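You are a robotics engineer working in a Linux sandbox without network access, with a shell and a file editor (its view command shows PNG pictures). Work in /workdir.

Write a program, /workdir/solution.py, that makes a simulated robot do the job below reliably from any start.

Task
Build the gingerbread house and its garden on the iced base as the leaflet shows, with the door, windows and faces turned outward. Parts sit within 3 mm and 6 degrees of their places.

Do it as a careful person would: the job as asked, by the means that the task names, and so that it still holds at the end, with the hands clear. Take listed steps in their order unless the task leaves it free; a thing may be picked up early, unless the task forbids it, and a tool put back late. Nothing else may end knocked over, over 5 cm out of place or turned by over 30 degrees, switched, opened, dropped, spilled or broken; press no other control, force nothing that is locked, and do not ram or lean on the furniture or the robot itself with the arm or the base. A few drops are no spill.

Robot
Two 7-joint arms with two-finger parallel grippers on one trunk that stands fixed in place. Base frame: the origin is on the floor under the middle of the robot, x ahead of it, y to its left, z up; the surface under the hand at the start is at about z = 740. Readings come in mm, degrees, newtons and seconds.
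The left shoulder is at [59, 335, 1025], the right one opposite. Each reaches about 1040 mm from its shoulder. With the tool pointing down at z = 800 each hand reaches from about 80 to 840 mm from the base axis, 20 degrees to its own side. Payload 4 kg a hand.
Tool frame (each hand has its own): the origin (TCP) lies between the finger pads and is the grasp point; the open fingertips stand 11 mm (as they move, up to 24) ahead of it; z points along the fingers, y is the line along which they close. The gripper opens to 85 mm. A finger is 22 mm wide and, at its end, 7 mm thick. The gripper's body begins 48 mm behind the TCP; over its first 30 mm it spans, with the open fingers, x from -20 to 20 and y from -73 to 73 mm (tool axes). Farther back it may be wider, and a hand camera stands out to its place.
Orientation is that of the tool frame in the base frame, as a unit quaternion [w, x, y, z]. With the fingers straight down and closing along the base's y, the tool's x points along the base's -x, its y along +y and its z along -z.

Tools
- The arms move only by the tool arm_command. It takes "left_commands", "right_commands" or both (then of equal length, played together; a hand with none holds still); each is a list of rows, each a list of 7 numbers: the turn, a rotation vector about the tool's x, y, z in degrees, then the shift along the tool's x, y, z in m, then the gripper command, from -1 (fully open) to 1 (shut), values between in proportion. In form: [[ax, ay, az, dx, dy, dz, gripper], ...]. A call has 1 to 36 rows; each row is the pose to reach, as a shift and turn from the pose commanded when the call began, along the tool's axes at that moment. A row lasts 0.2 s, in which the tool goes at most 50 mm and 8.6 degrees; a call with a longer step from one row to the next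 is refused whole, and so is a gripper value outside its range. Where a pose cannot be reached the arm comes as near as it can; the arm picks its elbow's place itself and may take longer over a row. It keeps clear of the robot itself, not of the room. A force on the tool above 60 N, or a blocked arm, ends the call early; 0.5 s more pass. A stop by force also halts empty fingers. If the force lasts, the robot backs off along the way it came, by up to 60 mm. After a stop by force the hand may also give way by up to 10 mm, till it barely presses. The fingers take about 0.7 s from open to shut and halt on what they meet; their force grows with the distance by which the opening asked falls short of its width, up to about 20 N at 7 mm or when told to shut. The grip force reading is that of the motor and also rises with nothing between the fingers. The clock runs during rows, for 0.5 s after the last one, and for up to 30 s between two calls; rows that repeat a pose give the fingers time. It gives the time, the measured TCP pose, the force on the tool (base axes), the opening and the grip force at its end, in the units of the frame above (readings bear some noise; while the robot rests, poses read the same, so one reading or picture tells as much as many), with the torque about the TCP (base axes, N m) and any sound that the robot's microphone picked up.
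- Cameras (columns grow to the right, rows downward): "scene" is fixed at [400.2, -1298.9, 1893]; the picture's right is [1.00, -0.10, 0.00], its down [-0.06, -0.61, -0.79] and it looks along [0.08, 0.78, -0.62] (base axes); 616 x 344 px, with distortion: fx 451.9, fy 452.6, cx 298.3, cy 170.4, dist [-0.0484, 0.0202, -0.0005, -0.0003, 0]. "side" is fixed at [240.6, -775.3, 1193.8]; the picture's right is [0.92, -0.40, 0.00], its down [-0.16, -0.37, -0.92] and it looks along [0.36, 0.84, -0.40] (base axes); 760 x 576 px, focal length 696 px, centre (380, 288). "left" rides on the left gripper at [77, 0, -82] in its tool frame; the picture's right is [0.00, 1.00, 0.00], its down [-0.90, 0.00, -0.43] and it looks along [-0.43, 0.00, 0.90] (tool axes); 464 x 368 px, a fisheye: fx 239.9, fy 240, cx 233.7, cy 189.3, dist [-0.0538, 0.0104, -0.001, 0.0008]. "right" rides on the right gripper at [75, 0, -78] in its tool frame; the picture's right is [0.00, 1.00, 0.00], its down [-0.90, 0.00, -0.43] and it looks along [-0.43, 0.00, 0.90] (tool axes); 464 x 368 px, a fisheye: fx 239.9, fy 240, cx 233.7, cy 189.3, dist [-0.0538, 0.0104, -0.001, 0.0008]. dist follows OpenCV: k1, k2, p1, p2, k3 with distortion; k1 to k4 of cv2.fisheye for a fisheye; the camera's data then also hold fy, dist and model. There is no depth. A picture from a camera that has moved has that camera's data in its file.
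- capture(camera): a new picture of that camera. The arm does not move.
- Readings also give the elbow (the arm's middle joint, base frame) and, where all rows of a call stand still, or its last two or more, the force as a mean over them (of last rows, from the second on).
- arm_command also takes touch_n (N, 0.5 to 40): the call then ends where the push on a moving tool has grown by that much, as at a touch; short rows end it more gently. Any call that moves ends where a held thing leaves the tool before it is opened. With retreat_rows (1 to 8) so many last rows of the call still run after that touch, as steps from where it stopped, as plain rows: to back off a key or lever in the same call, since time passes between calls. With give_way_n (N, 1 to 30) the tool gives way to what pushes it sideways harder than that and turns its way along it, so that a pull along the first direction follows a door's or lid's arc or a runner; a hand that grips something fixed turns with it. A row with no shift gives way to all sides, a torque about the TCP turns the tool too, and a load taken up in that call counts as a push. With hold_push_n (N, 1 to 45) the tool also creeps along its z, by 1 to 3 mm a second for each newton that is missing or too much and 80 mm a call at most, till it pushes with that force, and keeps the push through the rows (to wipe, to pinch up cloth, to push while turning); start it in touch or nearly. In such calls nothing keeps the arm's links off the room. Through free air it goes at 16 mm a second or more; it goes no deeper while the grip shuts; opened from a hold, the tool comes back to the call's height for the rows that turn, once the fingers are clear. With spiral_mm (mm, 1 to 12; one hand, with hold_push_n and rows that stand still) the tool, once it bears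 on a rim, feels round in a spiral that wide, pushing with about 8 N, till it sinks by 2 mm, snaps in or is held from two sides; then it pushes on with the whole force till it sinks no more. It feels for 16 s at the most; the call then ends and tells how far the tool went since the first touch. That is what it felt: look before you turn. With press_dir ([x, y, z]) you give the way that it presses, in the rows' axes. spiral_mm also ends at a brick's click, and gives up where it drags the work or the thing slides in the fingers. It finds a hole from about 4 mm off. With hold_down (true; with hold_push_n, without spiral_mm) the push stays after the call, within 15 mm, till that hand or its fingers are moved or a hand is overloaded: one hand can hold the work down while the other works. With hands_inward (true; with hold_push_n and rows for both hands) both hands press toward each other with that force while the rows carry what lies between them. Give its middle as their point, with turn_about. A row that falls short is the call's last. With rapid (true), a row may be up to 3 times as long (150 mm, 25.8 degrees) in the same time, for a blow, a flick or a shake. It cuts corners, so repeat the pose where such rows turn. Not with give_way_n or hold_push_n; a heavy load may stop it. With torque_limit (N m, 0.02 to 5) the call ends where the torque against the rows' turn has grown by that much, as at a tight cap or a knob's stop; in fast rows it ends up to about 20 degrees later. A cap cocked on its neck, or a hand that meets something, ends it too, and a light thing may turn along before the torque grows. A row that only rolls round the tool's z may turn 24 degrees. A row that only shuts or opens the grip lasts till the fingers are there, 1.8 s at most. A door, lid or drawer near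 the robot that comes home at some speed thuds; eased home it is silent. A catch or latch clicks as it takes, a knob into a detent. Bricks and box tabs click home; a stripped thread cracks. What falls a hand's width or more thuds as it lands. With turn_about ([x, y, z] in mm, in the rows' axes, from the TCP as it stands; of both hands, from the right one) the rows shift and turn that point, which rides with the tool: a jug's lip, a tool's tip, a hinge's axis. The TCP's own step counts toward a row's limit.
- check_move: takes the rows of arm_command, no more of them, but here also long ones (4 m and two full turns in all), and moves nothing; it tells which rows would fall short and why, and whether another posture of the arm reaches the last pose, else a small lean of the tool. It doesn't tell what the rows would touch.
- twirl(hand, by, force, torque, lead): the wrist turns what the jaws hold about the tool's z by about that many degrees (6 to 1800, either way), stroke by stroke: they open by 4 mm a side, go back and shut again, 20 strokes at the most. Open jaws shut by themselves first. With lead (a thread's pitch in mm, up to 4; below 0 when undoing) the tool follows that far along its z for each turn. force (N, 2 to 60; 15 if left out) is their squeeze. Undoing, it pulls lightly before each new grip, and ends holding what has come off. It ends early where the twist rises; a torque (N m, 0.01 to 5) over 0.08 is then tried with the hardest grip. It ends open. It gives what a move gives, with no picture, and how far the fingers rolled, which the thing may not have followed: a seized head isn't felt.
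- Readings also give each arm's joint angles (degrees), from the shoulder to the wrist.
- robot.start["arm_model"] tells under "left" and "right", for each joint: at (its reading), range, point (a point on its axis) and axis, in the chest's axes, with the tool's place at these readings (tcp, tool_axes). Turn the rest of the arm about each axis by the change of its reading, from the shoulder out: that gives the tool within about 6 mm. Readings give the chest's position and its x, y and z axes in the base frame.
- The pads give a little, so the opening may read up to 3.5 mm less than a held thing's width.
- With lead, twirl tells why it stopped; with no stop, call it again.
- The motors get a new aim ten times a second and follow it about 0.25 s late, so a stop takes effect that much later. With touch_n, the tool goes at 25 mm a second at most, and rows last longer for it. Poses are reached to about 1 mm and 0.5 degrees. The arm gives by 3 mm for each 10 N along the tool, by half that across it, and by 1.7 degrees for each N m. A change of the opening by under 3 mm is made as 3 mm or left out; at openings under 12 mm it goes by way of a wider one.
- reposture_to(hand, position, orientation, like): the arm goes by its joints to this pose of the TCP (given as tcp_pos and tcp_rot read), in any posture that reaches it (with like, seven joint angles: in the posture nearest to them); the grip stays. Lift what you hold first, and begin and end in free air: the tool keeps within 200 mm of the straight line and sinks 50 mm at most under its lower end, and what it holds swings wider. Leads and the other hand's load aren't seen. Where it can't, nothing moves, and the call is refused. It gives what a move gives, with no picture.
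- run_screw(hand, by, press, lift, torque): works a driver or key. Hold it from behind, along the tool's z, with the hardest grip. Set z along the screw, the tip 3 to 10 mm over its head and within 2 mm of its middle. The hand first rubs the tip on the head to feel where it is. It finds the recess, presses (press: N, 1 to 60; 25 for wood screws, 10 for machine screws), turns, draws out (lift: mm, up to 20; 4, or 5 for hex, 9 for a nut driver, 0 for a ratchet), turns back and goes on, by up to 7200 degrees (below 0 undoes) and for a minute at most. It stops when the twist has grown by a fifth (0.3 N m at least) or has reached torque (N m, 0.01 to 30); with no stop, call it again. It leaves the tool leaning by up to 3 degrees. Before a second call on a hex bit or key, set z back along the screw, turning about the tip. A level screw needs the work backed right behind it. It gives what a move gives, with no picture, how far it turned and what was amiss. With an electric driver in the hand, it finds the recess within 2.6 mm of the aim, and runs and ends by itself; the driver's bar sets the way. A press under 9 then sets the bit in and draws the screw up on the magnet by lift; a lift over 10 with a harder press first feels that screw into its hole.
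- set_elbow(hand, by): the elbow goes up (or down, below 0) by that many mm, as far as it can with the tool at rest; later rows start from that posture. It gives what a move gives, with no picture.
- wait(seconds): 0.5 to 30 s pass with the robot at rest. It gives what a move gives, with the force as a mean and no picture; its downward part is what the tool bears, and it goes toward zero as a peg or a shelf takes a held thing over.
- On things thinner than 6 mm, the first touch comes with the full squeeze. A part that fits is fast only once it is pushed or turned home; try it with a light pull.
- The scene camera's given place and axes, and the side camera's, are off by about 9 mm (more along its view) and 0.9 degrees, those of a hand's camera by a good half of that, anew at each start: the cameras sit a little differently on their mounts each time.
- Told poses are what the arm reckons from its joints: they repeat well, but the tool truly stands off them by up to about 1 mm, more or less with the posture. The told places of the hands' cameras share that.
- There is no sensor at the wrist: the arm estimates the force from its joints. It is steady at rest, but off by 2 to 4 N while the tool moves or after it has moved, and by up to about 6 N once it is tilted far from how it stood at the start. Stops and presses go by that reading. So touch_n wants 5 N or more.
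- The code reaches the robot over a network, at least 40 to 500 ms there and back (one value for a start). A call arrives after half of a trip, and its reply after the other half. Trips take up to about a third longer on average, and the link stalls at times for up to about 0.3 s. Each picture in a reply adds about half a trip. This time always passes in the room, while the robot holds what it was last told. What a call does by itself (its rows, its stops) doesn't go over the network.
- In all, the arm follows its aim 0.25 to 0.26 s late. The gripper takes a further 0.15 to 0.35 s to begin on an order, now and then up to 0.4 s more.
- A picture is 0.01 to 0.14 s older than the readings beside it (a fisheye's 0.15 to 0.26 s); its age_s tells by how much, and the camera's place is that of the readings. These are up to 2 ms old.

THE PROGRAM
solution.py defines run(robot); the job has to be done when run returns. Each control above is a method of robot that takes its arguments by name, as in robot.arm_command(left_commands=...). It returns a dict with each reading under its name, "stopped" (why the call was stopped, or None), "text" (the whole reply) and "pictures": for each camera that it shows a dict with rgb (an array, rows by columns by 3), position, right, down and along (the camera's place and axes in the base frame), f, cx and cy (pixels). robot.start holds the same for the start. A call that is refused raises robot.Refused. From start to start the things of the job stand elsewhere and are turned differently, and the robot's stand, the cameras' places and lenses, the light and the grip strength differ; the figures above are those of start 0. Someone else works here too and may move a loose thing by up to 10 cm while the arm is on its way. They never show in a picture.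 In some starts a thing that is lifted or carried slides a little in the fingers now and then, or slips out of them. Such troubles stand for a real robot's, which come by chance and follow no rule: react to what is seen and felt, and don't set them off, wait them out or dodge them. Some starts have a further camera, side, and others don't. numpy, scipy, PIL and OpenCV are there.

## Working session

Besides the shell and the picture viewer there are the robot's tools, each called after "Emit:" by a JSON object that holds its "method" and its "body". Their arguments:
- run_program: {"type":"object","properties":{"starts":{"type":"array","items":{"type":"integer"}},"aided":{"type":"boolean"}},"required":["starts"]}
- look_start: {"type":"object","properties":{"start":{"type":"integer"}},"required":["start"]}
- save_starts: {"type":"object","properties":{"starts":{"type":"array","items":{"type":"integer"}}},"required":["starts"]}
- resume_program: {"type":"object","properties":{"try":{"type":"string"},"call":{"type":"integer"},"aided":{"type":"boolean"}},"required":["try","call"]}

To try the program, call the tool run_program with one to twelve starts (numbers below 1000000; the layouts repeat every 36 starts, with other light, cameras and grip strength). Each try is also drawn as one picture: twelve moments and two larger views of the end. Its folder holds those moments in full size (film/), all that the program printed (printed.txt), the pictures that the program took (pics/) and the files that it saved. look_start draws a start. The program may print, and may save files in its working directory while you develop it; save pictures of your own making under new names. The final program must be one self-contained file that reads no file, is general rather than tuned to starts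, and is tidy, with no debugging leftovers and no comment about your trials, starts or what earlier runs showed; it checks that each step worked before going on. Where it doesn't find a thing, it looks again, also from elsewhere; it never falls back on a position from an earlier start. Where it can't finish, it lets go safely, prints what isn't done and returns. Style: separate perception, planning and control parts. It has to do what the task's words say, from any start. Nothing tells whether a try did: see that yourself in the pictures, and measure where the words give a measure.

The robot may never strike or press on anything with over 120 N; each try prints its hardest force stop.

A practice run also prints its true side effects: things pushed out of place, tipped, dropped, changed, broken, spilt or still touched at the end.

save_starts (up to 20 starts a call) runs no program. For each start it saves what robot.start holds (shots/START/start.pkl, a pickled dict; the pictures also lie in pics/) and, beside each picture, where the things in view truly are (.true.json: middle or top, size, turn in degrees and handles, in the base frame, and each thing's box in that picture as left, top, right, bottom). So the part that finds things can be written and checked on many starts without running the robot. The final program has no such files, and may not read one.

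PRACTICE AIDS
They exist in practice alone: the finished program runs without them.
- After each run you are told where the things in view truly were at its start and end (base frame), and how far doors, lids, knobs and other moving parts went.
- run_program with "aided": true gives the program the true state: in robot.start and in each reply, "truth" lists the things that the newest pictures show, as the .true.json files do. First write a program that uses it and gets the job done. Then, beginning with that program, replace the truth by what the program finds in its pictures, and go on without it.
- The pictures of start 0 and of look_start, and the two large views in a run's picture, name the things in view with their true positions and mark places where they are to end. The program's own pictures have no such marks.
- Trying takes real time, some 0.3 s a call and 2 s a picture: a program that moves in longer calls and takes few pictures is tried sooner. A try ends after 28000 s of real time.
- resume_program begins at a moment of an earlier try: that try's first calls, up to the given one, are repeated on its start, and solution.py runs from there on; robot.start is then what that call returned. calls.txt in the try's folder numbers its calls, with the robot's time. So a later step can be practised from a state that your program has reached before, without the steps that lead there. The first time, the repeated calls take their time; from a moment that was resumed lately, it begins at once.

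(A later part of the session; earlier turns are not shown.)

```bash
cd /workdir && cat src/5_control.py && cat dev/ed.py dev/res.sh dev/build.py
```

```text
# =====================================================================================
# Control
# =====================================================================================

TOUCH, SQUEEZE = 7.0, 25.0     # N
USUAL_POSTURE = (15.0, 25.0, -20.0, 80.0, 10.0, 80.0)


class Setback(Trouble):
    """A step did not work, but may at another try."""


class Dropped(Setback):
    """A part has left the fingers."""


class Arm:
    """One arm with its gripper and camera. Poses are true ones, that is, corrected by the calibration."""

    def __init__(self, robot, side, readings):
        self.robot, self.side, self.readings = robot, side, readings
        self.sign = 1 if side == "left" else -1
        chest = make_pose(np.transpose(readings["chest axes"]), readings["chest position"])
        self.calibration = Calibration(readings["arm_model"][side], chest)
        self.aim, self.asked, self.load, self.other = self.told, 85.0, None, None

    def read(self, name):
        return self.readings["%s_%s" % (self.side, name)]

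    @property
    def told(self):
        return make_pose(Rotation.from_quat(np.roll(self.read("tcp_rot"), -1)).as_matrix(), self.read("tcp_pos"))

    @property
    def pose(self):
        return self.calibration.bend(self.calibration.joint_axes(self.read("joint angles"))) @ self.told

    @property
    def opening(self):
        return self.read("gripper_width")

    @property
    def hand(self):
        return Thing("hand", hand_model(round(self.opening)), self.pose)

    @property
    def twist(self):
        angle = twist(self.side, self.told)
        return angle + 360 * round((self.sign * self.read("joint angles")[6] - angle) / 360)

    def rows(self, steps):
        return {self.side + "_commands": [[*map(float, step[3:]), *map(float, step[:3] / 1000), 1 - 2 * self.asked / 85]
                                          for step in steps]}

    def send(self, steps, **options):
        """One call with these steps from the pose last commanded. Gives why it was stopped, if it was."""
        try:
            self.readings.update(self.robot.arm_command(**self.rows(steps), **options))
        except self.robot.Refused as refusal:
            raise Setback("a move was refused: %s" % refusal) from None
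        stopped = self.readings["stopped"]
        self.aim = self.told if stopped else self.aim @ from_step(steps[-1])
        if self.load and self.read("finger_force") < (1.0 if "left the tool" in (stopped or "") else 0.4):
            raise Dropped("the %s slipped out of the hand" % self.unload(None).name)
        return stopped

    def unload(self, support):
        part, self.load = self.load, None
        part.put(part.pose, support)
        return part

    def follow(self, poses, stride=42.0, **options):
        """Moves through poses, by at most 'stride' in a row. Gives why it was stopped, if it was."""
        back = self.told @ inverse(self.pose)
        path = even_steps([self.aim] + [back @ pose for pose in poses], stride, 7.8)
        path.append(path[-1])
        while path:
            steps = (to_step(inverse(self.aim) @ pose) for pose in path[:36])
            steps = list(itertools.takewhile(lambda step: norm(step[3:]) < 165, steps))
            path = path[len(steps):]
            if self.send(steps, **options):
                return self.readings["stopped"]
        # The commanded pose is not told; it is tracked, and drawn toward the measured one.
        miss = to_step(inverse(self.aim) @ self.told)
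        self.aim = self.aim @ from_step(miss * (1.0 if norm(miss) > 4 else 0.3))
        return None

    def shift(self, shifts, stride, **options):
        """Moves by shifts from where the tool is. It is not turned, so it keeps its direction exactly."""
        start = make_pose((self.pose @ inverse(self.told) @ self.aim)[:3, :3], self.pose[:3, 3])
        return self.follow([shifted(start, shift) for shift in shifts], stride, **options)

    def surroundings(self, scene):
        """What a route has to know: the openings, the load and the points to keep clear of."""
        cloud = np.r_[scene.cloud(without=[self.load]), apply(self.other.pose, self.other.hand.model.cloud)]
        return (self.opening, self.asked), self.load, cloud

    def go(self, way):
        if stopped := self.follow(way, 28.0 if self.load else 42.0):
            raise Setback("the %s arm was stopped: %s" % (self.side, stopped))

    def travel(self, pose, scene, opening=None):
        """Goes to a pose on a way that clears the things of the scene."""
        self.asked = self.asked if opening is None else opening
        for tolerance in (3, 3, 6):
            self.go(route(self.side, self.pose, self.twist, pose, *self.surroundings(scene)))
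            if max(gap(self.pose, pose)) < tolerance:
                return
        raise Setback("the %s arm falls short" % self.side)

    def carry_off(self, pose, scene):
        """Lifts the load off what it rests on, and takes it to a pose of the hand."""
        rise = self.load.pose[:3, 2] * (TAB_DEPTH + 3)
        planner = low_route if self.load.model in (ROOF, STICK) else route
        way = planner(self.side, shifted(self.pose, rise), self.twist, pose, *self.surroundings(scene))
        self.shift([rise], 6)
        self.go(way)

    def shift_both(self, own, others, **options):
        """One call in which this hand and the other go through shifts together."""
        own, others = ([np.r_[shift @ arm.aim[:3, :3], 0, 0, 0] for shift in shifts]
                       for arm, shifts in ((self, own), (self.other, others)))
        self.send(own, **self.other.rows(others), **options)
        self.aim, self.other.aim = self.told, self.other.told

    def heave(self, shift):
        """Squeezes what lies between this hand and the other, lifts it a little, moves it, sets it down and lets go."""
        way = [pose[:3, 3] for pose in even_steps([frame(*point) for point in (0 * UP, 12 * UP, shift + 12 * UP, shift)], 10, 8)]
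        way = [np.zeros(3)] * 10 + way + way[-1:]
        self.shift_both(way, way, hold_push_n=SQUEEZE, hands_inward=True)
        apart = np.outer((5, 10, 15, 15), unit((self.pose - self.other.pose)[:3, 3] * (1, 1, 0)))
        self.shift_both(apart, -apart)

    def reset_posture(self):
        """Brings an elbow that has swung inward or over the shoulder back to the outside. The hand must be in free air."""
        angles = self.read("joint angles")
        if angles[1] < 5 or angles[2] > 30:
            with contextlib.suppress(self.robot.Refused):
                self.readings.update(self.robot.reposture_to(hand=self.side, position=self.read("tcp_pos"), orientation=self.read("tcp_rot"),
                                                             like=[*USUAL_POSTURE, angles[6]]))
            self.aim = self.told

    def grip(self, opening):
        self.asked = opening
        self.send([np.zeros(6)] * 2)

    def grasp(self, hold):
        """Closes the fingers gently; where they stop short, again from wide open. Tells whether they hold something."""
        if hold.by_faces:       # a cookie is first stood upright between the pads, so that it is not squeezed askew
            self.grip(hold.width + 1.3)
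            self.grip(hold.wide)
        for attempt in range(5):
            self.grip(hold.squeezed - hold.more * attempt)
            if self.read("finger_force") > hold.firm and self.opening > hold.width - 4:
                return True
            self.grip(hold.wide)
        return False

    def look(self):
        picture = self.robot.capture(camera=self.side)["pictures"][self.side]
        fingers = solids_of([self.hand])[:len(finger_boxes(0))]
        return View(picture, self.calibration, self.read("joint angles"), fingers + solids_of([self.other.hand]))


def sub(f,a,b):
    f='/workdir/src/'+{1:'1_geometry',2:'2_kit',3:'3_perception',4:'4_planning',5:'5_control',6:'6_job'}[f]+'.py'
    s=open(f).read(); assert s.count(a)==1,(f,a,s.count(a)); open(f,'w').write(s.replace(a,b))
def between(f,a,b,new):
    p='/workdir/src/'+{1:'1_geometry',2:'2_kit',3:'3_perception',4:'4_planning',5:'5_control',6:'6_job'}[f]+'.py'
    s=open(p).read(); assert s.count(a)==1,(a,s.count(a)); i=s.index(a); j=s.index(b,i) if b else len(s)
    open(p,'w').write(s[:i]+new+s[j:])
#!/bin/bash
# res.sh RUN CALL [python body]: builds a solution that resumes from a pickled state
d=$(ls -d /workdir/runs/$1* | head -1); f=$(printf "$d/s%03d.pkl" $2); ls $f || exit 1
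cat > /workdir/dev/m_res.py <<E
def main(robot):
    b = begin(robot, '$f')
    ${3:-b.survey = lambda: None; b.build()}
E
cd /workdir && python dev/build.py dev/hook.py dev/m_res.py && python -c "import solution"
import glob,sys
src=''.join(open(f).read() for f in sorted(glob.glob('/workdir/src/[0-9]*.py')))
open('/workdir/sol.py','w').write(src)
if len(sys.argv)>1:
    open('/workdir/solution.py','w').write(src+''.join('\n\n'+open(f).read() for f in sys.argv[1:] if f!='final'))
```

```bash
cd /workdir && cat src/4_planning.py
```

```text
# =====================================================================================
# Planning
# =====================================================================================

SHOULDERS = {"left": np.array([59.0, 335.0, 1025.0]), "right": np.array([59.0, -335.0, 1025.0])}
UPPER_ARM, FOREARM, WRIST = 421.0, 314.5, 309.5
MAX_REACH, MAX_TWIST = 726.0, 162.0
FINGERS_DOWN = frame(ry=180)
NEAR_EDGE = 275.0       # nothing is moved nearer to the robot than this, lest it leave the table
STICK_ROOM = 85.0       # the stick can be picked up beside the house from this distance to the base
HOVER = 10.0     # how far a held part stays from everything while it is lined up


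class Trouble(Exception):
    """A step did not work or cannot be done."""


def forearm(side, point, axis):
    """The forearm's direction and the wrist's distance from the shoulder, for a TCP and a tool axis."""
    reach = point - WRIST * axis - SHOULDERS[side]
    line, distance = unit(reach), np.clip(norm(reach, axis=-1, keepdims=True), 200.0, 733.0)
    along = (UPPER_ARM ** 2 - FOREARM ** 2 + distance ** 2) / (2 * distance)
    across = unit(np.cross(UP, line))
    elbow = unit(np.cross(line, across) + across * (0.3 if side == "left" else -0.3))
    return unit(line * (distance - along) - elbow * np.sqrt(UPPER_ARM ** 2 - along ** 2)), norm(reach, axis=-1)


def tool_pose(side, point, axis, twist_angle):
    """The pose with this TCP and tool axis in which the last joint stands at about this angle."""
    y = unit(np.cross(axis, forearm(side, point, axis)[0]))
    return make_pose(np.c_[np.cross(y, axis), y, axis], point) @ frame(rz=twist_angle)


def posture(side, poses):
    """For tool poses: the wrist's distance from the shoulder, its bend and its twist."""
    x, y, axis, point = np.moveaxis(poses[..., :3, :], -1, 0)
    arm, distance = forearm(side, point, axis)
    bend = np.arccos(np.clip(dot(arm, axis), -1, 1))
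    return distance, np.degrees(bend), np.degrees(np.arctan2(-dot(arm, y), dot(arm, x)))


def twist(side, poses):
    return posture(side, poses)[2]


def strain(side, poses):
    """How near the arm is to its limits in tool poses; over 1 is out of reach."""
    distance, bend, turn = posture(side, poses)
    near_trunk = np.maximum(420 - poses[..., 0, 3] + WRIST * poses[..., 0, 2], 0) / 220
    return np.max(np.abs([(distance - 540) / (MAX_REACH - 540), (bend - 62) / 50, turn / MAX_TWIST, near_trunk]), axis=0)


def within_reach(side, pose, pivot, limit=MAX_REACH):
    """The pose, leaned about a point toward the shoulder as far as the arm's length needs."""
    for _ in range(8):
        wrist = pose[:3, 3] - WRIST * pose[:3, 2]
        excess = norm(wrist - SHOULDERS[side]) - limit
        if excess < 0.1:
            break
        axis = np.cross(unit(wrist - SHOULDERS[side]), wrist - pivot)
        pose = turned(pose, unit(axis) * min(math.degrees(excess / norm(axis)), 10.0), pivot)
    return pose


def gaze(side, target, distance, twist_angle, tilt=(0.0, 0.0, 0.0)):
    """A tool pose that points down at a target from a distance, so that its camera has it in clear view."""
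    axis = unit(0.15 * unit(target - SHOULDERS[side]) - UP + tilt)
    leaned = within_reach(side, tool_pose(side, target - axis * distance, axis, 0.0), target, 700.0)
    return tool_pose(side, leaned[:3, 3], leaned[:3, 2], twist_angle)


def clearance(boxes, pose, cloud):
    """The distance of boxes, given in the frame of a pose, from the table and from a cloud of points."""
    free = (np.minimum(boxes[:, 0] * pose[2, :3], boxes[:, 1] * pose[2, :3]).sum(1) + pose[2, 3]).min() - TABLE_Z
    free, points = min(free, 20.0), pose[:3, :3].T @ (cloud - pose[:3, 3]).T
    points = points[:, ((points > boxes.min((0, 1))[:, None] - 20) & (points < boxes.max((0, 1))[:, None] + 20)).all(0)]
    beyond = np.maximum(np.maximum(boxes[:, 0, :, None] - points, points - boxes[:, 1, :, None]), 0)
    return min(free, math.sqrt((beyond ** 2).sum(1).min(initial=np.inf)))


def raised(side, course, length, start, end, openings, load, cloud, low=False):
    """Poses along a course (the pose at a share of the way and a height), raised until the hand and its load are clear."""
    boxes = np.r_[finger_boxes(min(openings)), hand_boxes(max(openings))]
    pivot = UP * fingertip(min(openings)) if load is None else load.local[:3, 3]

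    def room(pose):
        free = clearance(boxes, pose, cloud)
        return free if load is None else min(free, clearance(load.model.bounds[None], pose @ load.local, cloud) + 6 * low)

    ends = [(pose[:3, 3], room(pose)) for pose in (start, end)]

    @functools.cache
    def station(share, z):
        """The pose there, and whether it is too near to something."""
        pose = course(share, z)
        pose = within_reach(side, pose, apply(pose, pivot), MAX_REACH + 3)
        return pose, room(pose) < min([18.0] + [0.7 * free - 0.5 + 0.2 * norm(pose[:3, 3] - at) for at, free in ends])

    shares = np.linspace(0, 1, 2 + int(length / 12))
    heights = np.interp(shares, (0, 1), (start[2, 3], end[2, 3]))
    if load:
        heights[1:-1] = heights.min() + (0 if low else 20)
    for _ in range(45):
        heights = np.max(heights - length * np.abs(shares - shares[:, None]) * (2 if low else 1), axis=1)
        poses, tight = zip(*map(station, shares, heights))
        if not any(tight):
            return [*poses, end]
        heights += 8 * np.array(tight)
    raise Trouble("no clear way for the %s hand" % side)


def route(side, start, start_twist, end, openings, load, cloud):
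    """The straight way from start to end, over what stands between them."""
    turn = twist(side, end) - start_twist

    def course(share, z):
        axis, point = (start + (end - start) * share)[:3, 2:].T
        return tool_pose(side, np.r_[point[:2], z], unit(axis), start_twist + turn * share)

    length = norm((end - start)[:2, 3]) + 1.5 * abs(turn) + 100 * norm((end - start)[:3, 2])
    return raised(side, course, length, start, end, openings, load, cloud)


def low_route(side, start, start_twist, end, openings, load, cloud):
    """The way that holds a load high, where a fall would break it, for the shortest time.

    The load stays level and is turned on its way to a point beside its goal. It is tilted at the last.
    """
    first, last = start @ load.local, end @ load.local
    turn = start_twist - twist(side, end)
    turn += (heading(last) - heading(first) - turn + 180) % 360 - 180
    tilts = [to_step(inverse(level(pose)) @ pose) for pose in (first, last)]
    across = unit(np.cross(UP, (last - first)[:3, 3]))

    def by_way_of(aside, bulge):
        corner = norm((shifted(last, aside) - first)[:2, 3]) + abs(turn) + abs(bulge) + 1
        length = corner + norm(aside)

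        def course(share, z):
            early, late = min(share * length / corner, 1.0), smooth(1 - (1 - share) * length / max(norm(aside), 110))
            point = (first[:3, 3] + (last - first)[:3, 3] * early + across * bulge * math.sin(math.pi * early)
                     + aside * np.interp(share * length, (0, corner, length), (0, 1, 0)))
            pose = frame(*point, rz=heading(first) + turn * early) @ from_step(tilts[0] * (1 - early) + tilts[1] * late)
            pose = pose @ inverse(load.local)
            return shifted(pose, UP * (z - pose[2, 3]))

        return raised(side, course, length, start, end, openings, load, cloud, True)

    def risk(way):
        tools = np.array(even_steps(way, 10.0, 2.8))
        loads = (tools @ load.local)[:, :3, 3]
        if strain(side, tools).max() > 1.04 or loads[:, 0].min() < min(loads[0, 0] - 1, NEAR_EDGE + 20):
            return np.inf
        return sum(0.05 + smooth((z - TABLE_Z - 25) / 80) for z in loads[:, 2])

    def ranked(asides, bulges):
        found = []
        for aside, bulge in itertools.product(asides, bulges):
            with contextlib.suppress(Trouble):
                found.append((risk(way := by_way_of(aside, bulge)), way, aside))
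        return sorted(found, key=lambda entry: entry[0])

    def has_room(aside):
        waiting = frame(*(last[:3, 3] + aside)[:2], TABLE_Z + 35, rz=heading(last))
        return unit(aside) @ unit((last - first)[:3, 3]) < 0.8 and clearance(load.model.bounds[None], waiting, cloud) > 5

    plain = ranked(filter(has_room, (direction(angle) * size for angle in range(0, 360, 30) for size in (60, 105, 150, 195))), [0])
    bent = ranked([aside for _, _, aside in plain[:4]], (-100, -50, 50, 100))
    return min([route(side, start, start_twist, end, openings, load, cloud)] + [way for _, way, _ in plain[:1] + bent[:1]], key=risk)


def viewpoints(scene, side, twist_now, part):
    """Poses from which a hand's camera sees a cookie face on or a rod from above, the best first and each from another side."""
    target = apply(part.pose, part.model.middle)
    normal = part.pose[:3, 2] if part.model in (ROOF, STICK, CANE) else part.pose[:3, 1]
    cloud, others = scene.cloud(), solids_of([thing for thing in scene if thing is not part])
    axes = [-direction(turn) * direction(tilt)[1] - UP * direction(tilt)[0] for turn in range(0, 360, 30) for tilt in (10, 28)]
    poses = np.array([tool_pose(side, target - axis * distance, axis, angle)
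                      for axis in axes for distance in (110, 150) for angle in range(-135, 136, 45)])
    poses = poses[strain(side, poses) < 0.95]
    eyes, points = poses[:, :3, :3] @ CAMERA + poses[:, :3, 3], apply(part.pose, part.model.cloud[::5])
    seen = (first_hits(others, eye, points - eye)[0] > 0.99 for eye in eyes)
    worth = (np.abs(unit(eyes - target) @ normal) * [share.mean() for share in seen]
             - norm(eyes - target, axis=1) / 1000 - np.abs(twist(side, poses) - twist_now) / 1500)
    taken = []
    for k in np.argsort(-worth):
        if all(norm(eyes[k] - eye) > 110 for eye in taken) and clearance(hand_boxes(85), poses[k], cloud) >= 20:
            taken.append(eyes[k])
            yield poses[k]


class Hold:
    """A way to hold a thing: the tool's pose in the thing's frame and the openings that go with it.

    The open hand comes and goes along the thing's z, or along its own axis if 'axial'. Where the grip is
    less than 'firm' (N), the fingers close again and farther by 'more' (mm).
    """

    def __init__(self, anchor, depth, width, squeezed, play, cost, leans=(0,), axial=False, firm=1.7, more=0.07):
        self.tool = anchor @ FINGERS_DOWN @ frame(z=depth - fingertip(width))
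        self.way_out = anchor[:3, 2] if axial else UP
        self.width, self.squeezed, self.firm, self.more = width, squeezed, firm, more
        self.cost, self.leans = cost, np.array(leans)
        self.wide, self.loose, self.by_faces = width + 2 * play, width + play, width == 7


def face_hold(anchor, cost):
    """A cookie by its faces. It breaks in a harder grip, and it may be leaned in its slot for reach."""
    return Hold(anchor, 12, 7, 6.4, 8, cost, (0, -3, 3, -6, 6))


def cookie_holds(*anchors):
    """With the hand tilted in the cookie's plane."""
    return [face_hold(frame(x, 0, z, ry=tilt) @ frame(rz=flip), abs(tilt) / 35 + abs(x) / 12)
            for x, z in anchors for tilt in (0, -12, 12, -24, 24, -35, 35) for flip in (0, 180)]


def peg_holds():
    """A gable by one of its pegs, which lets the hand lean far out of its plane."""
    x, z = on_slope(31, 2)
    return [Hold(frame(rz=turn) @ frame(x, 0, z, ry=PITCH) @ frame(rx=tilt, z=abs(tilt) / 16) @ frame(rz=flip),
                 0, 18, 17.0, 6, 12, axial=True, firm=3.0, more=0.25)
            for turn in (0, 180) for tilt in (-24, -14, 14, 24) for flip in (-90, 90)]


def branch_holds():
    """By the branches on one side, which leaves room for the forked tree."""
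    return [face_hold(frame(rz=turn) @ frame(7 + direction(tilt) @ (11, 12, 0), 0, 60 - tilt / 4, ry=tilt) @ frame(rz=flip), tilt / 35)
            for turn in (0, 180) for tilt in (0, 12, 24, 35) for flip in (0, 180)]


def tip_holds():
    """A tree by the tips of its top branches, which lets the hand lean far out of its plane."""
    return [Hold(frame(z=57, rx=tilt) @ frame(rz=turn), 10, 41, 39.6, 6, 4 + abs(tilt) / 35)
            for tilt in (-15, 15, -25, 25, -35, 35) for turn in (-90, 90)]


def knob_holds():
    """By the knob, with the lowest corner of the fingers just clear of the roof."""
    return [Hold(frame(z=8 + np.abs(direction(tilt)) @ (12, 11, 0), ry=tilt, rz=turn), 12, 19.2, 17.8, 8, abs(tilt) / 40)
            for turn in range(0, 360, 30) for tilt in (0, -14, 14, -27, 27, -40, 40)]


def cane_holds():
    """Across the hook, which keeps the hand slim toward the house."""
    return [Hold(frame(10.2, shift, 57 - abs(tilt) / 9, rx=tilt) @ frame(rz=turn), 12, 29, 24.5, 6,
                 abs(tilt) / 35 + abs(shift) / 12)
            for shift in (0, -6, 6) for tilt in (0, -12, 12, -24, 24, -35, 35) for turn in (-90, 90)]


def stick_holds():
    """From above, with the lowest corner of the fingers just under the stick's axis. Best with an end under the camera."""
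    holds = [Hold(frame(x + 7 * np.sign(tilt), 0, 11 * abs(direction(tilt)[1]) - 3.4, ry=tilt) @ frame(rz=flip),
                  0, 10, 7.2, 7, abs(tilt) / 4 + abs(x) / 20)
             for x in (0, -25, 25, -50, 50) for tilt in (0, -12, 12, -24, 24) for flip in (0, 180)]
    for hold in holds:
        hold.cost += 0 if 42 < abs(apply(hold.tool, CAMERA)[0]) < 130 else 3
    return holds


HOLDS = {DOOR_GABLE: cookie_holds((0, 103)) + peg_holds(), WINDOW_GABLE: cookie_holds((0, 103)) + peg_holds(),
         WALL: cookie_holds((0, 62)), FENCE: cookie_holds((0, 24), (-12, 24), (12, 24), (-24, 24), (24, 24)),
         MAN: cookie_holds((0, 57)), SNOWMAN: cookie_holds((0, 47)), FORKED_TREE: cookie_holds((0, 58)) + tip_holds(),
         POINTED_TREE: branch_holds() + tip_holds(), ROOF: knob_holds(), CANE: cane_holds(), STICK: stick_holds()}


class Place:
    """Where a part belongs: its equally good poses, and its way there along its own z.

    The part is clear of all at 'depth' above its seat, meets what guides it at 'entry', and is let
    go at 'drop' above its seat. It may be seen off by 'slack' (mm sideways, degrees of tilt and of turn).
    It is lined up 'aside' along its y, where it shows against the icing rather than against its slot.
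    """

    def __init__(self, name, model, poses, depth=TAB_DEPTH, entry=TAB_DEPTH, drop=0.0, slack=(4, 6, 6), aside=0.0):
        self.name, self.model, self.poses, self.release = name, model, poses, frame(z=drop)
        self.depth, self.entry, self.slack, self.aside = depth, entry, slack, aside

    def accepts(self, goal, pose):
        middle = frame(*self.model.middle)
        error = to_step(inverse(goal @ middle) @ pose @ middle)
        return bool(np.less((norm(error[:2]), norm(error[3:5]), abs(error[5])), self.slack).all() and -4 < error[2] < 2.5)


def leaflet_steps():
    """The places on the base in the order of the leaflet; those in one list take parts that are alike."""
< truncated lines 287-326 >
...ost < self.cost:
                    self.cost, self.lean, self.twist = cost, hold.leans[k], twist(side, tools[k, 0])

    def tool(self, lean, rise=0.0):
        start = along_line(*self.part.pose[:3, [3, 0]].T) if len(self.hold.leans) > 1 else spun(self.part.pose, self.spin)
        return start @ frame(rx=lean) @ frame(*self.hold.way_out * rise) @ self.hold.tool

    def opening(self, lean):
        """Wide enough to pass the top of a part that does not yet lean as the hand does."""
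        if len(self.hold.leans) == 1:
            return self.hold.wide
        top = apply(inverse(self.tool(lean)) @ self.part.pose, (0, 0, self.part.model.bounds[1, 2]))
        return self.hold.wide + 2 * abs(top[1])


class Plan:
    """A pick, and the pose of a place to which it brings the part.

    A cane's tip is steered along the camera's line of sight, so that it does not matter how far
    off the tip is. The roof must not stand in that line.
    """

    def __init__(self, pick, place, goal):
        self.pick, self.place, self.goal, self.cost = pick, place, goal, pick.cost
        eye = apply(pick.hold.tool, CAMERA)
        self.slope = eye * (1, 1, 0) / (eye[2] + TAB_DEPTH) * (place.model is CANE)
        self.hover = shifted(self.over(place.depth + HOVER), (0, place.aside, 0) - 4 * unit(self.slope))
        self.tools = np.array([goal @ place.release @ pose @ pick.hold.tool for pose in (np.eye(4), self.hover)])
        toward_house = goal[1, :3] @ self.slope
        self.cost += np.inf if toward_house > 0.22 else 2.0 * (toward_house > -0.2 and place.model is CANE)

    def over(self, rise):
        """The part's pose on its way down, relative to where it is let go."""
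        return frame(*(UP * rise + self.slope * max(rise - self.place.entry - 1, 0)))


def picks_for(scene, part):
    """The ways to take a part that touch nothing else."""
    cloud = scene.cloud(without=[part])
    cloud = cloud[norm(cloud - part.pose[:3, 3], axis=1) < 300]
    spins = (0, -90, 90) if part.model is CANE and part.parent.model is RACK else (0,)
    picks = (Pick(side, part, hold, cloud, spin) for side in SHOULDERS for hold in HOLDS[part.model] for spin in spins)
    return [pick for pick in picks if pick.cost < np.inf]


def spinning_pick(scene, cane, angle):
    """The best way to hold a cane for a spin in its hole, or None."""
    cloud = scene.cloud(without=[cane])

    def cost(pick):
        way = np.array([turned(pick.tool(0), UP * angle * share, cane.pose[:3, 3]) for share in (0.25, 0.5, 0.75, 1.0)])
        return pick.cost + strain_cost(pick.side, way) + crowding_cost(way, pick.hold.loose, cloud) + 99 * (abs(pick.twist - angle) > 170)

    return min((pick for pick in picks_for(scene, cane) if not pick.spin and cost(pick) < np.inf), key=cost, default=None)


def crossing_cost(scene, roof, goal):
    """The cost of the tall things, other than the house, between a roof and the front of its eave."""
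    cloud = scene.cloud(without=scene.family(scene["base"]) + [roof])
    way = np.linspace(roof.pose[:3, 3], goal[:3, 3] + direction(heading(goal)) * 130, 12)
    return np.mean([(cloud[norm((cloud - point)[:, :2], axis=1) < 100, 2] - TABLE_Z - 20).max(initial=0) for point in way]) / 6


def step_plans(scene, parts, places, origin):
    """The plans for each pair of a part and a place, whose poses are given in the frame 'origin'."""
    plans = {}
    for part in parts:
        cloud, picks = scene.cloud(without=[part]), picks_for(scene, part)
        for place in places:
            near = cloud[norm(cloud - (origin @ place.poses[0])[:3, 3], axis=1) < 300]
            plans[part, place] = [Plan(pick, place, goal) for pick in picks for goal in place.poses]
            crossing = crossing_cost(scene, part, origin @ place.poses[0]) if part.model is ROOF else 0.0
            for plan in (plan for plan in plans[part, place] if plan.cost < np.inf):
                plan.cost += crowding_cost(origin @ plan.tools, plan.pick.hold.loose, near) + crossing
    return plans


def cheapest(plans, origin, limit):
    """The cost of the best of some plans, with the reach at the place, and that plan. 99 stands for none."""
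    best = (99.0, None)
    for side in SHOULDERS:
        own = [plan for plan in plans if plan.pick.side == side and plan.cost < np.inf]
        if own:
            tools = origin @ np.array([plan.tools for plan in own])
            turning = np.abs(twist(side, tools[:, 0]) - [plan.pick.twist for plan in own]) / 400
            costs = strain_cost(side, tools, limit) + turning + [plan.cost for plan in own]
            best = min(best, (costs.min(), own[costs.argmin()]), key=lambda entry: entry[0])
    return best


def pair_up(plans, origin, limit=1.0):
    """Pairs like parts with their places at the least cost. Gives the costs and plans, cheapest first."""
    parts, places = (list(dict.fromkeys(keys)) for keys in zip(*plans))
    best = {pair: cheapest(options, origin, limit) for pair, options in plans.items()}
    pairings = [[best[pair] for pair in zip(order, places)] for order in itertools.permutations(parts)]
    return sorted(min(pairings, key=lambda pairing: sum(cost for cost, _ in pairing)), key=lambda entry: entry[0])


def relay_plan(scene, part):
    """The plan that moves the rear gable up into the slot that the other has left, if it is too far off to be taken by its faces."""
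    place = Place("nearer slot", WINDOW_GABLE, [RACK_CONTENTS["wall rack"][1][2]])
    if part.model is not WINDOW_GABLE or part.parent.model is not RACK or gap(part.local, place.poses[0])[0] < 20:
        return None
    plans = step_plans(scene, [part], [place], part.parent.pose)[part, place]
    return None if any(plan.pick.hold.by_faces for plan in plans) else cheapest(plans, part.parent.pose, 1.0)[1]


def forecast(scene, steps):
    """The plans of all steps, each made as if those before were done and the base stood free."""
    scene, result = scene.copy(), []
    base = scene["base"]
    base.put(shifted(level(base.pose), (0, 3000, 0)), None)
    for places in steps:
        parts = [thing for thing in scene if thing.model is places[0].model and thing.parent is not base]
        if relay := relay_plan(scene, parts[0]):
            parts[0].local = relay.goal
        if places[0].model is not STICK:
            result.append(step_plans(scene, parts, places, base.pose))
        for part, place in zip(parts, places):
            part.put(base.pose @ place.poses[0], base)
    return result


class Move:
    """A shift of the base by open fingers behind its edges: one hand pushes it, two hands lift it between them."""

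    GAP = 7.0

    def __init__(self, tools, shift):
        self.tools, self.shift = tools, shift


def edge_tools(base, turn, skew, tilts):
    """Tool poses behind the edge that faces away from a side of the base, for a push through its middle at a skew."""
    depth, width = BASE_SIZE[:2] if turn % 180 == 0 else BASE_SIZE[1::-1]
    along = np.clip(-depth / 2 * math.tan(math.radians(skew)), 56 - width / 2, width / 2 - 56)
    edge = base.pose @ frame(rz=turn) @ frame(-depth / 2, along)
    for deepest, tilt, flip in itertools.product((12.0, 7.5, 4.5), tilts, (0, 180)):
        c, s = direction(tilt)[:2]
        drop = deepest - 11 * abs(s)
        foot = level(edge) @ frame(-Move.GAP - (11 + max(s, 0) * drop) / c, 0, -drop, ry=tilt)
        yield foot @ frame(rz=flip) @ FINGERS_DOWN @ frame(z=-fingertip(85))


class Leeway:
    """How far the base, and a hand at its edge, can be shifted without touching anything else."""

    def __init__(self, scene, ignored=()):
        self.base, self.everything = scene["base"], scene.cloud(without=ignored)
        self.cloud = scene.cloud(without=scene.family(self.base) + [scene["peppermint stick"]])
        around = [thing for thing in scene if thing.parent is None and thing.model not in (BASE, STICK)]
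        self.feet = [apply(thing.pose, thing.model.cloud[thing.model.cloud[:, 2] < 30]) for thing in around]

    def of_base(self, line):
        """Ever longer shifts along a line."""
        needed = [min(margin(BASE, self.base.pose, foot) - 1, 15) for foot in self.feet]
        nearest = apply(self.base.pose, BASE.cloud)[:, 0].min()

        def free(shift):
            return (all(margin(BASE, shifted(self.base.pose, shift), foot) >= need for foot, need in zip(self.feet, needed))
                    and nearest + shift[0] >= min(nearest, NEAR_EDGE))

        return list(itertools.takewhile(free, np.outer(np.arange(12, 200, 12), line)))

    def of_hand(self, sides, tools, shifts):
        """The hand and its pose that go along with the most of these shifts, and those shifts."""
        best = ((0, 0.0), None, None)
        for side, tool in itertools.product(sides, [tool for tool in tools if clearance(hand_boxes(85), tool, self.everything) > 1]):
            way = [tool] + [shifted(tool, shift + unit(shift) * Move.GAP) for shift in shifts]
            way = list(itertools.takewhile(lambda pose: strain(side, pose) < 1 and clearance(hand_boxes(85), pose, self.cloud) > 3, way))
            if way:
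                cost = strain_cost(side, np.array(way)) + slant(tool @ FINGERS_DOWN) / 35 + tool[2, 3] / 4
                best = max(best, ((len(way) - 1, -cost), side, tool), key=lambda option: option[0])
        return {best[1]: best[2]}, shifts[:best[0][0]]


def pushes(scene, ignored=()):
    """The straight pushes of the base by one hand."""
    leeway, base = Leeway(scene, ignored), scene["base"]
    for turn, skew in itertools.product(range(0, 360, 90), range(-27, 28, 9)):
        tools, shifts = leeway.of_hand(SHOULDERS, edge_tools(base, turn, skew, (0, 12, -12, 24, -24, 35)),
                                       leeway.of_base(direction(heading(base.pose) + turn + skew)))
        yield from (Move(tools, shift) for shift in shifts)


def lifts(scene):
    """The straight moves of the base between both hands."""
    leeway, base = Leeway(scene), scene["base"]
    to_the_right = max(range(0, 360, 90), key=lambda turn: -direction(heading(base.pose) + turn)[1])
    for line in map(direction, range(0, 360, 12)):
        tools, shifts = {}, leeway.of_base(line)
        for side, turn in zip(SHOULDERS, (to_the_right, to_the_right + 180)):
            tool, shifts = leeway.of_hand([side], edge_tools(base, turn, 0, (0, -12)), shifts)
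            tools.update(tool)
        yield from (Move(tools, shift) for shift in shifts)


def reaching_push(scene, steps, ignored=()):
    """The push that best brings the places of some steps within reach; None if they are, or if none helps."""
    plans, origin = forecast(scene, steps), level(scene["base"].pose)

    def cost(shift):
        return sum(cost for step in plans for cost, _ in pair_up(step, shifted(origin, shift), 0.99)) + norm(shift) / 15

    if (now := cost(np.zeros(3))) < 99:
        return None
    push = min(pushes(scene, ignored), key=lambda push: cost(push.shift), default=None)
    return push if push and cost(push.shift) < now - 50 else None


def stick_margins(scene, shift):
    """How far the stick is from the base at the start, the middle and the end of a shift."""
    stick = stick_axis(scene["peppermint stick"].pose)
    return [margin(BASE, shifted(scene["base"].pose, shift * share), stick) for share in (0, 0.5, 1)]


def freeing_push(scene):
    """A short push of the base away from the stick, or else one that shoves the stick a little, to make room for that."""
    options = [(stick_margins(scene, push.shift)[2], push) for push in pushes(scene)]
    wanted = 60 if any(free > 28 for free, _ in options) else -30
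    return min(options, key=lambda option: abs(option[0] - wanted) + (norm(option[1].shift) + option[1].shift[0]) / 8,
               default=(0, None))[1]


def baring_move(scene, bases):
    """The move that is likeliest to get the base off the stick, given the poses that the base has had on it.

    The stick stays behind when the base is lifted. Where no lift is promising, the base is pushed
    uphill, which rolls the stick along for half of the way and so makes room for one.
    """
    seen = scene["peppermint stick"].pose
    sticks, weights = (stick_axis(seen)[None], np.ones(1)) if in_work_area(seen[:3, 3]) else hidden_sticks(bases)

    def worth(shift):
        points = apply(inverse(shifted(level(bases[-1]), shift)), sticks)
        depths = (np.array(BASE_SIZE[:2]) / 2 - np.abs(points[..., :2])).min(2).max(1)
        return weights @ ((depths < -5) - np.maximum(depths, -30) / 150)

    lift = max(lifts(scene), key=lambda move: worth(move.shift), default=None)
    if lift and worth(lift.shift) > worth(np.zeros(3)) + 0.3:
        return lift
    return max(pushes(scene), key=lambda push: worth(-push.shift / 2) - norm(push.shift) / 1000, default=lift)


def end_push(stick, goal):
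    """The hand, its first pose and the shift with which shut fingers push the stick along the ridge to its goal."""
    off = (inverse(goal) @ stick.pose)[0, 3]
    outward = goal[:3, 0] * np.sign(off)
    corner, shift = goal[:3, 3] + outward * STICK_LENGTH / 2 + UP * 3, -outward * (abs(off) + 6)
    upright = [frame(*corner + outward * 11, rz=heading(goal) + flip) @ FINGERS_DOWN @ frame(z=-fingertip(0)) for flip in (0, 180)]
    side, tool = min(((side, within_reach(side, tool, corner, MAX_REACH - 25)) for side in SHOULDERS for tool in upright),
                     key=lambda option: strain(*option) + slant(option[1] @ FINGERS_DOWN) / 20)
    return side, shifted(tool, -shift), shift


def parking_places(scene, shift):
    """Free spots on the table for the stick, clear of the base's way, the best first."""
    base = scene["base"]
    cloud = np.vstack([scene.cloud(without=[scene["peppermint stick"]])[::2]]
                      + [apply(shifted(base.pose, shift * share), BASE.cloud[::3]) for share in (0.5, 1)])

    def worth(spot):
        from_base = min(margin(BASE, shifted(base.pose, step), stick_axis(spot)) for step in (0, shift))
        effort = min(strain(side, spot @ hold.tool) for side in SHOULDERS for hold in HOLDS[STICK][:2])
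        return (min(margin(STICK, spot, cloud), 45) + min(from_base, STICK_ROOM + 10)
                - norm(spot[:2, 3] - (480, 0)) / 30 - 300 * max(effort - 0.9, 0))

    spots = [frame(x, y, TABLE_Z + STICK_RADIUS, rz=turn) for x in range(340, 741, 25) for y in range(-400, 401, 40)
             for turn in (0, 45, 90, 135)]
    spots = sorted((spot for spot in spots if stick_axis(spot)[:, 0].min() > NEAR_EDGE + 15), key=worth, reverse=True)
    return [Place("free spot", STICK, [spot, spot @ frame(rz=180)], 20, 3, 0.5) for spot in spots[:40]]


def parking_plan(scene, shift, picks):
    """The plan that brings the stick to the best free spot with one of some picks, or None."""
    for place in parking_places(scene, shift):
        if plan := cheapest([Plan(pick, place, goal) for pick in picks for goal in place.poses], np.eye(4), 0.95)[1]:
            return plan
    return None
```

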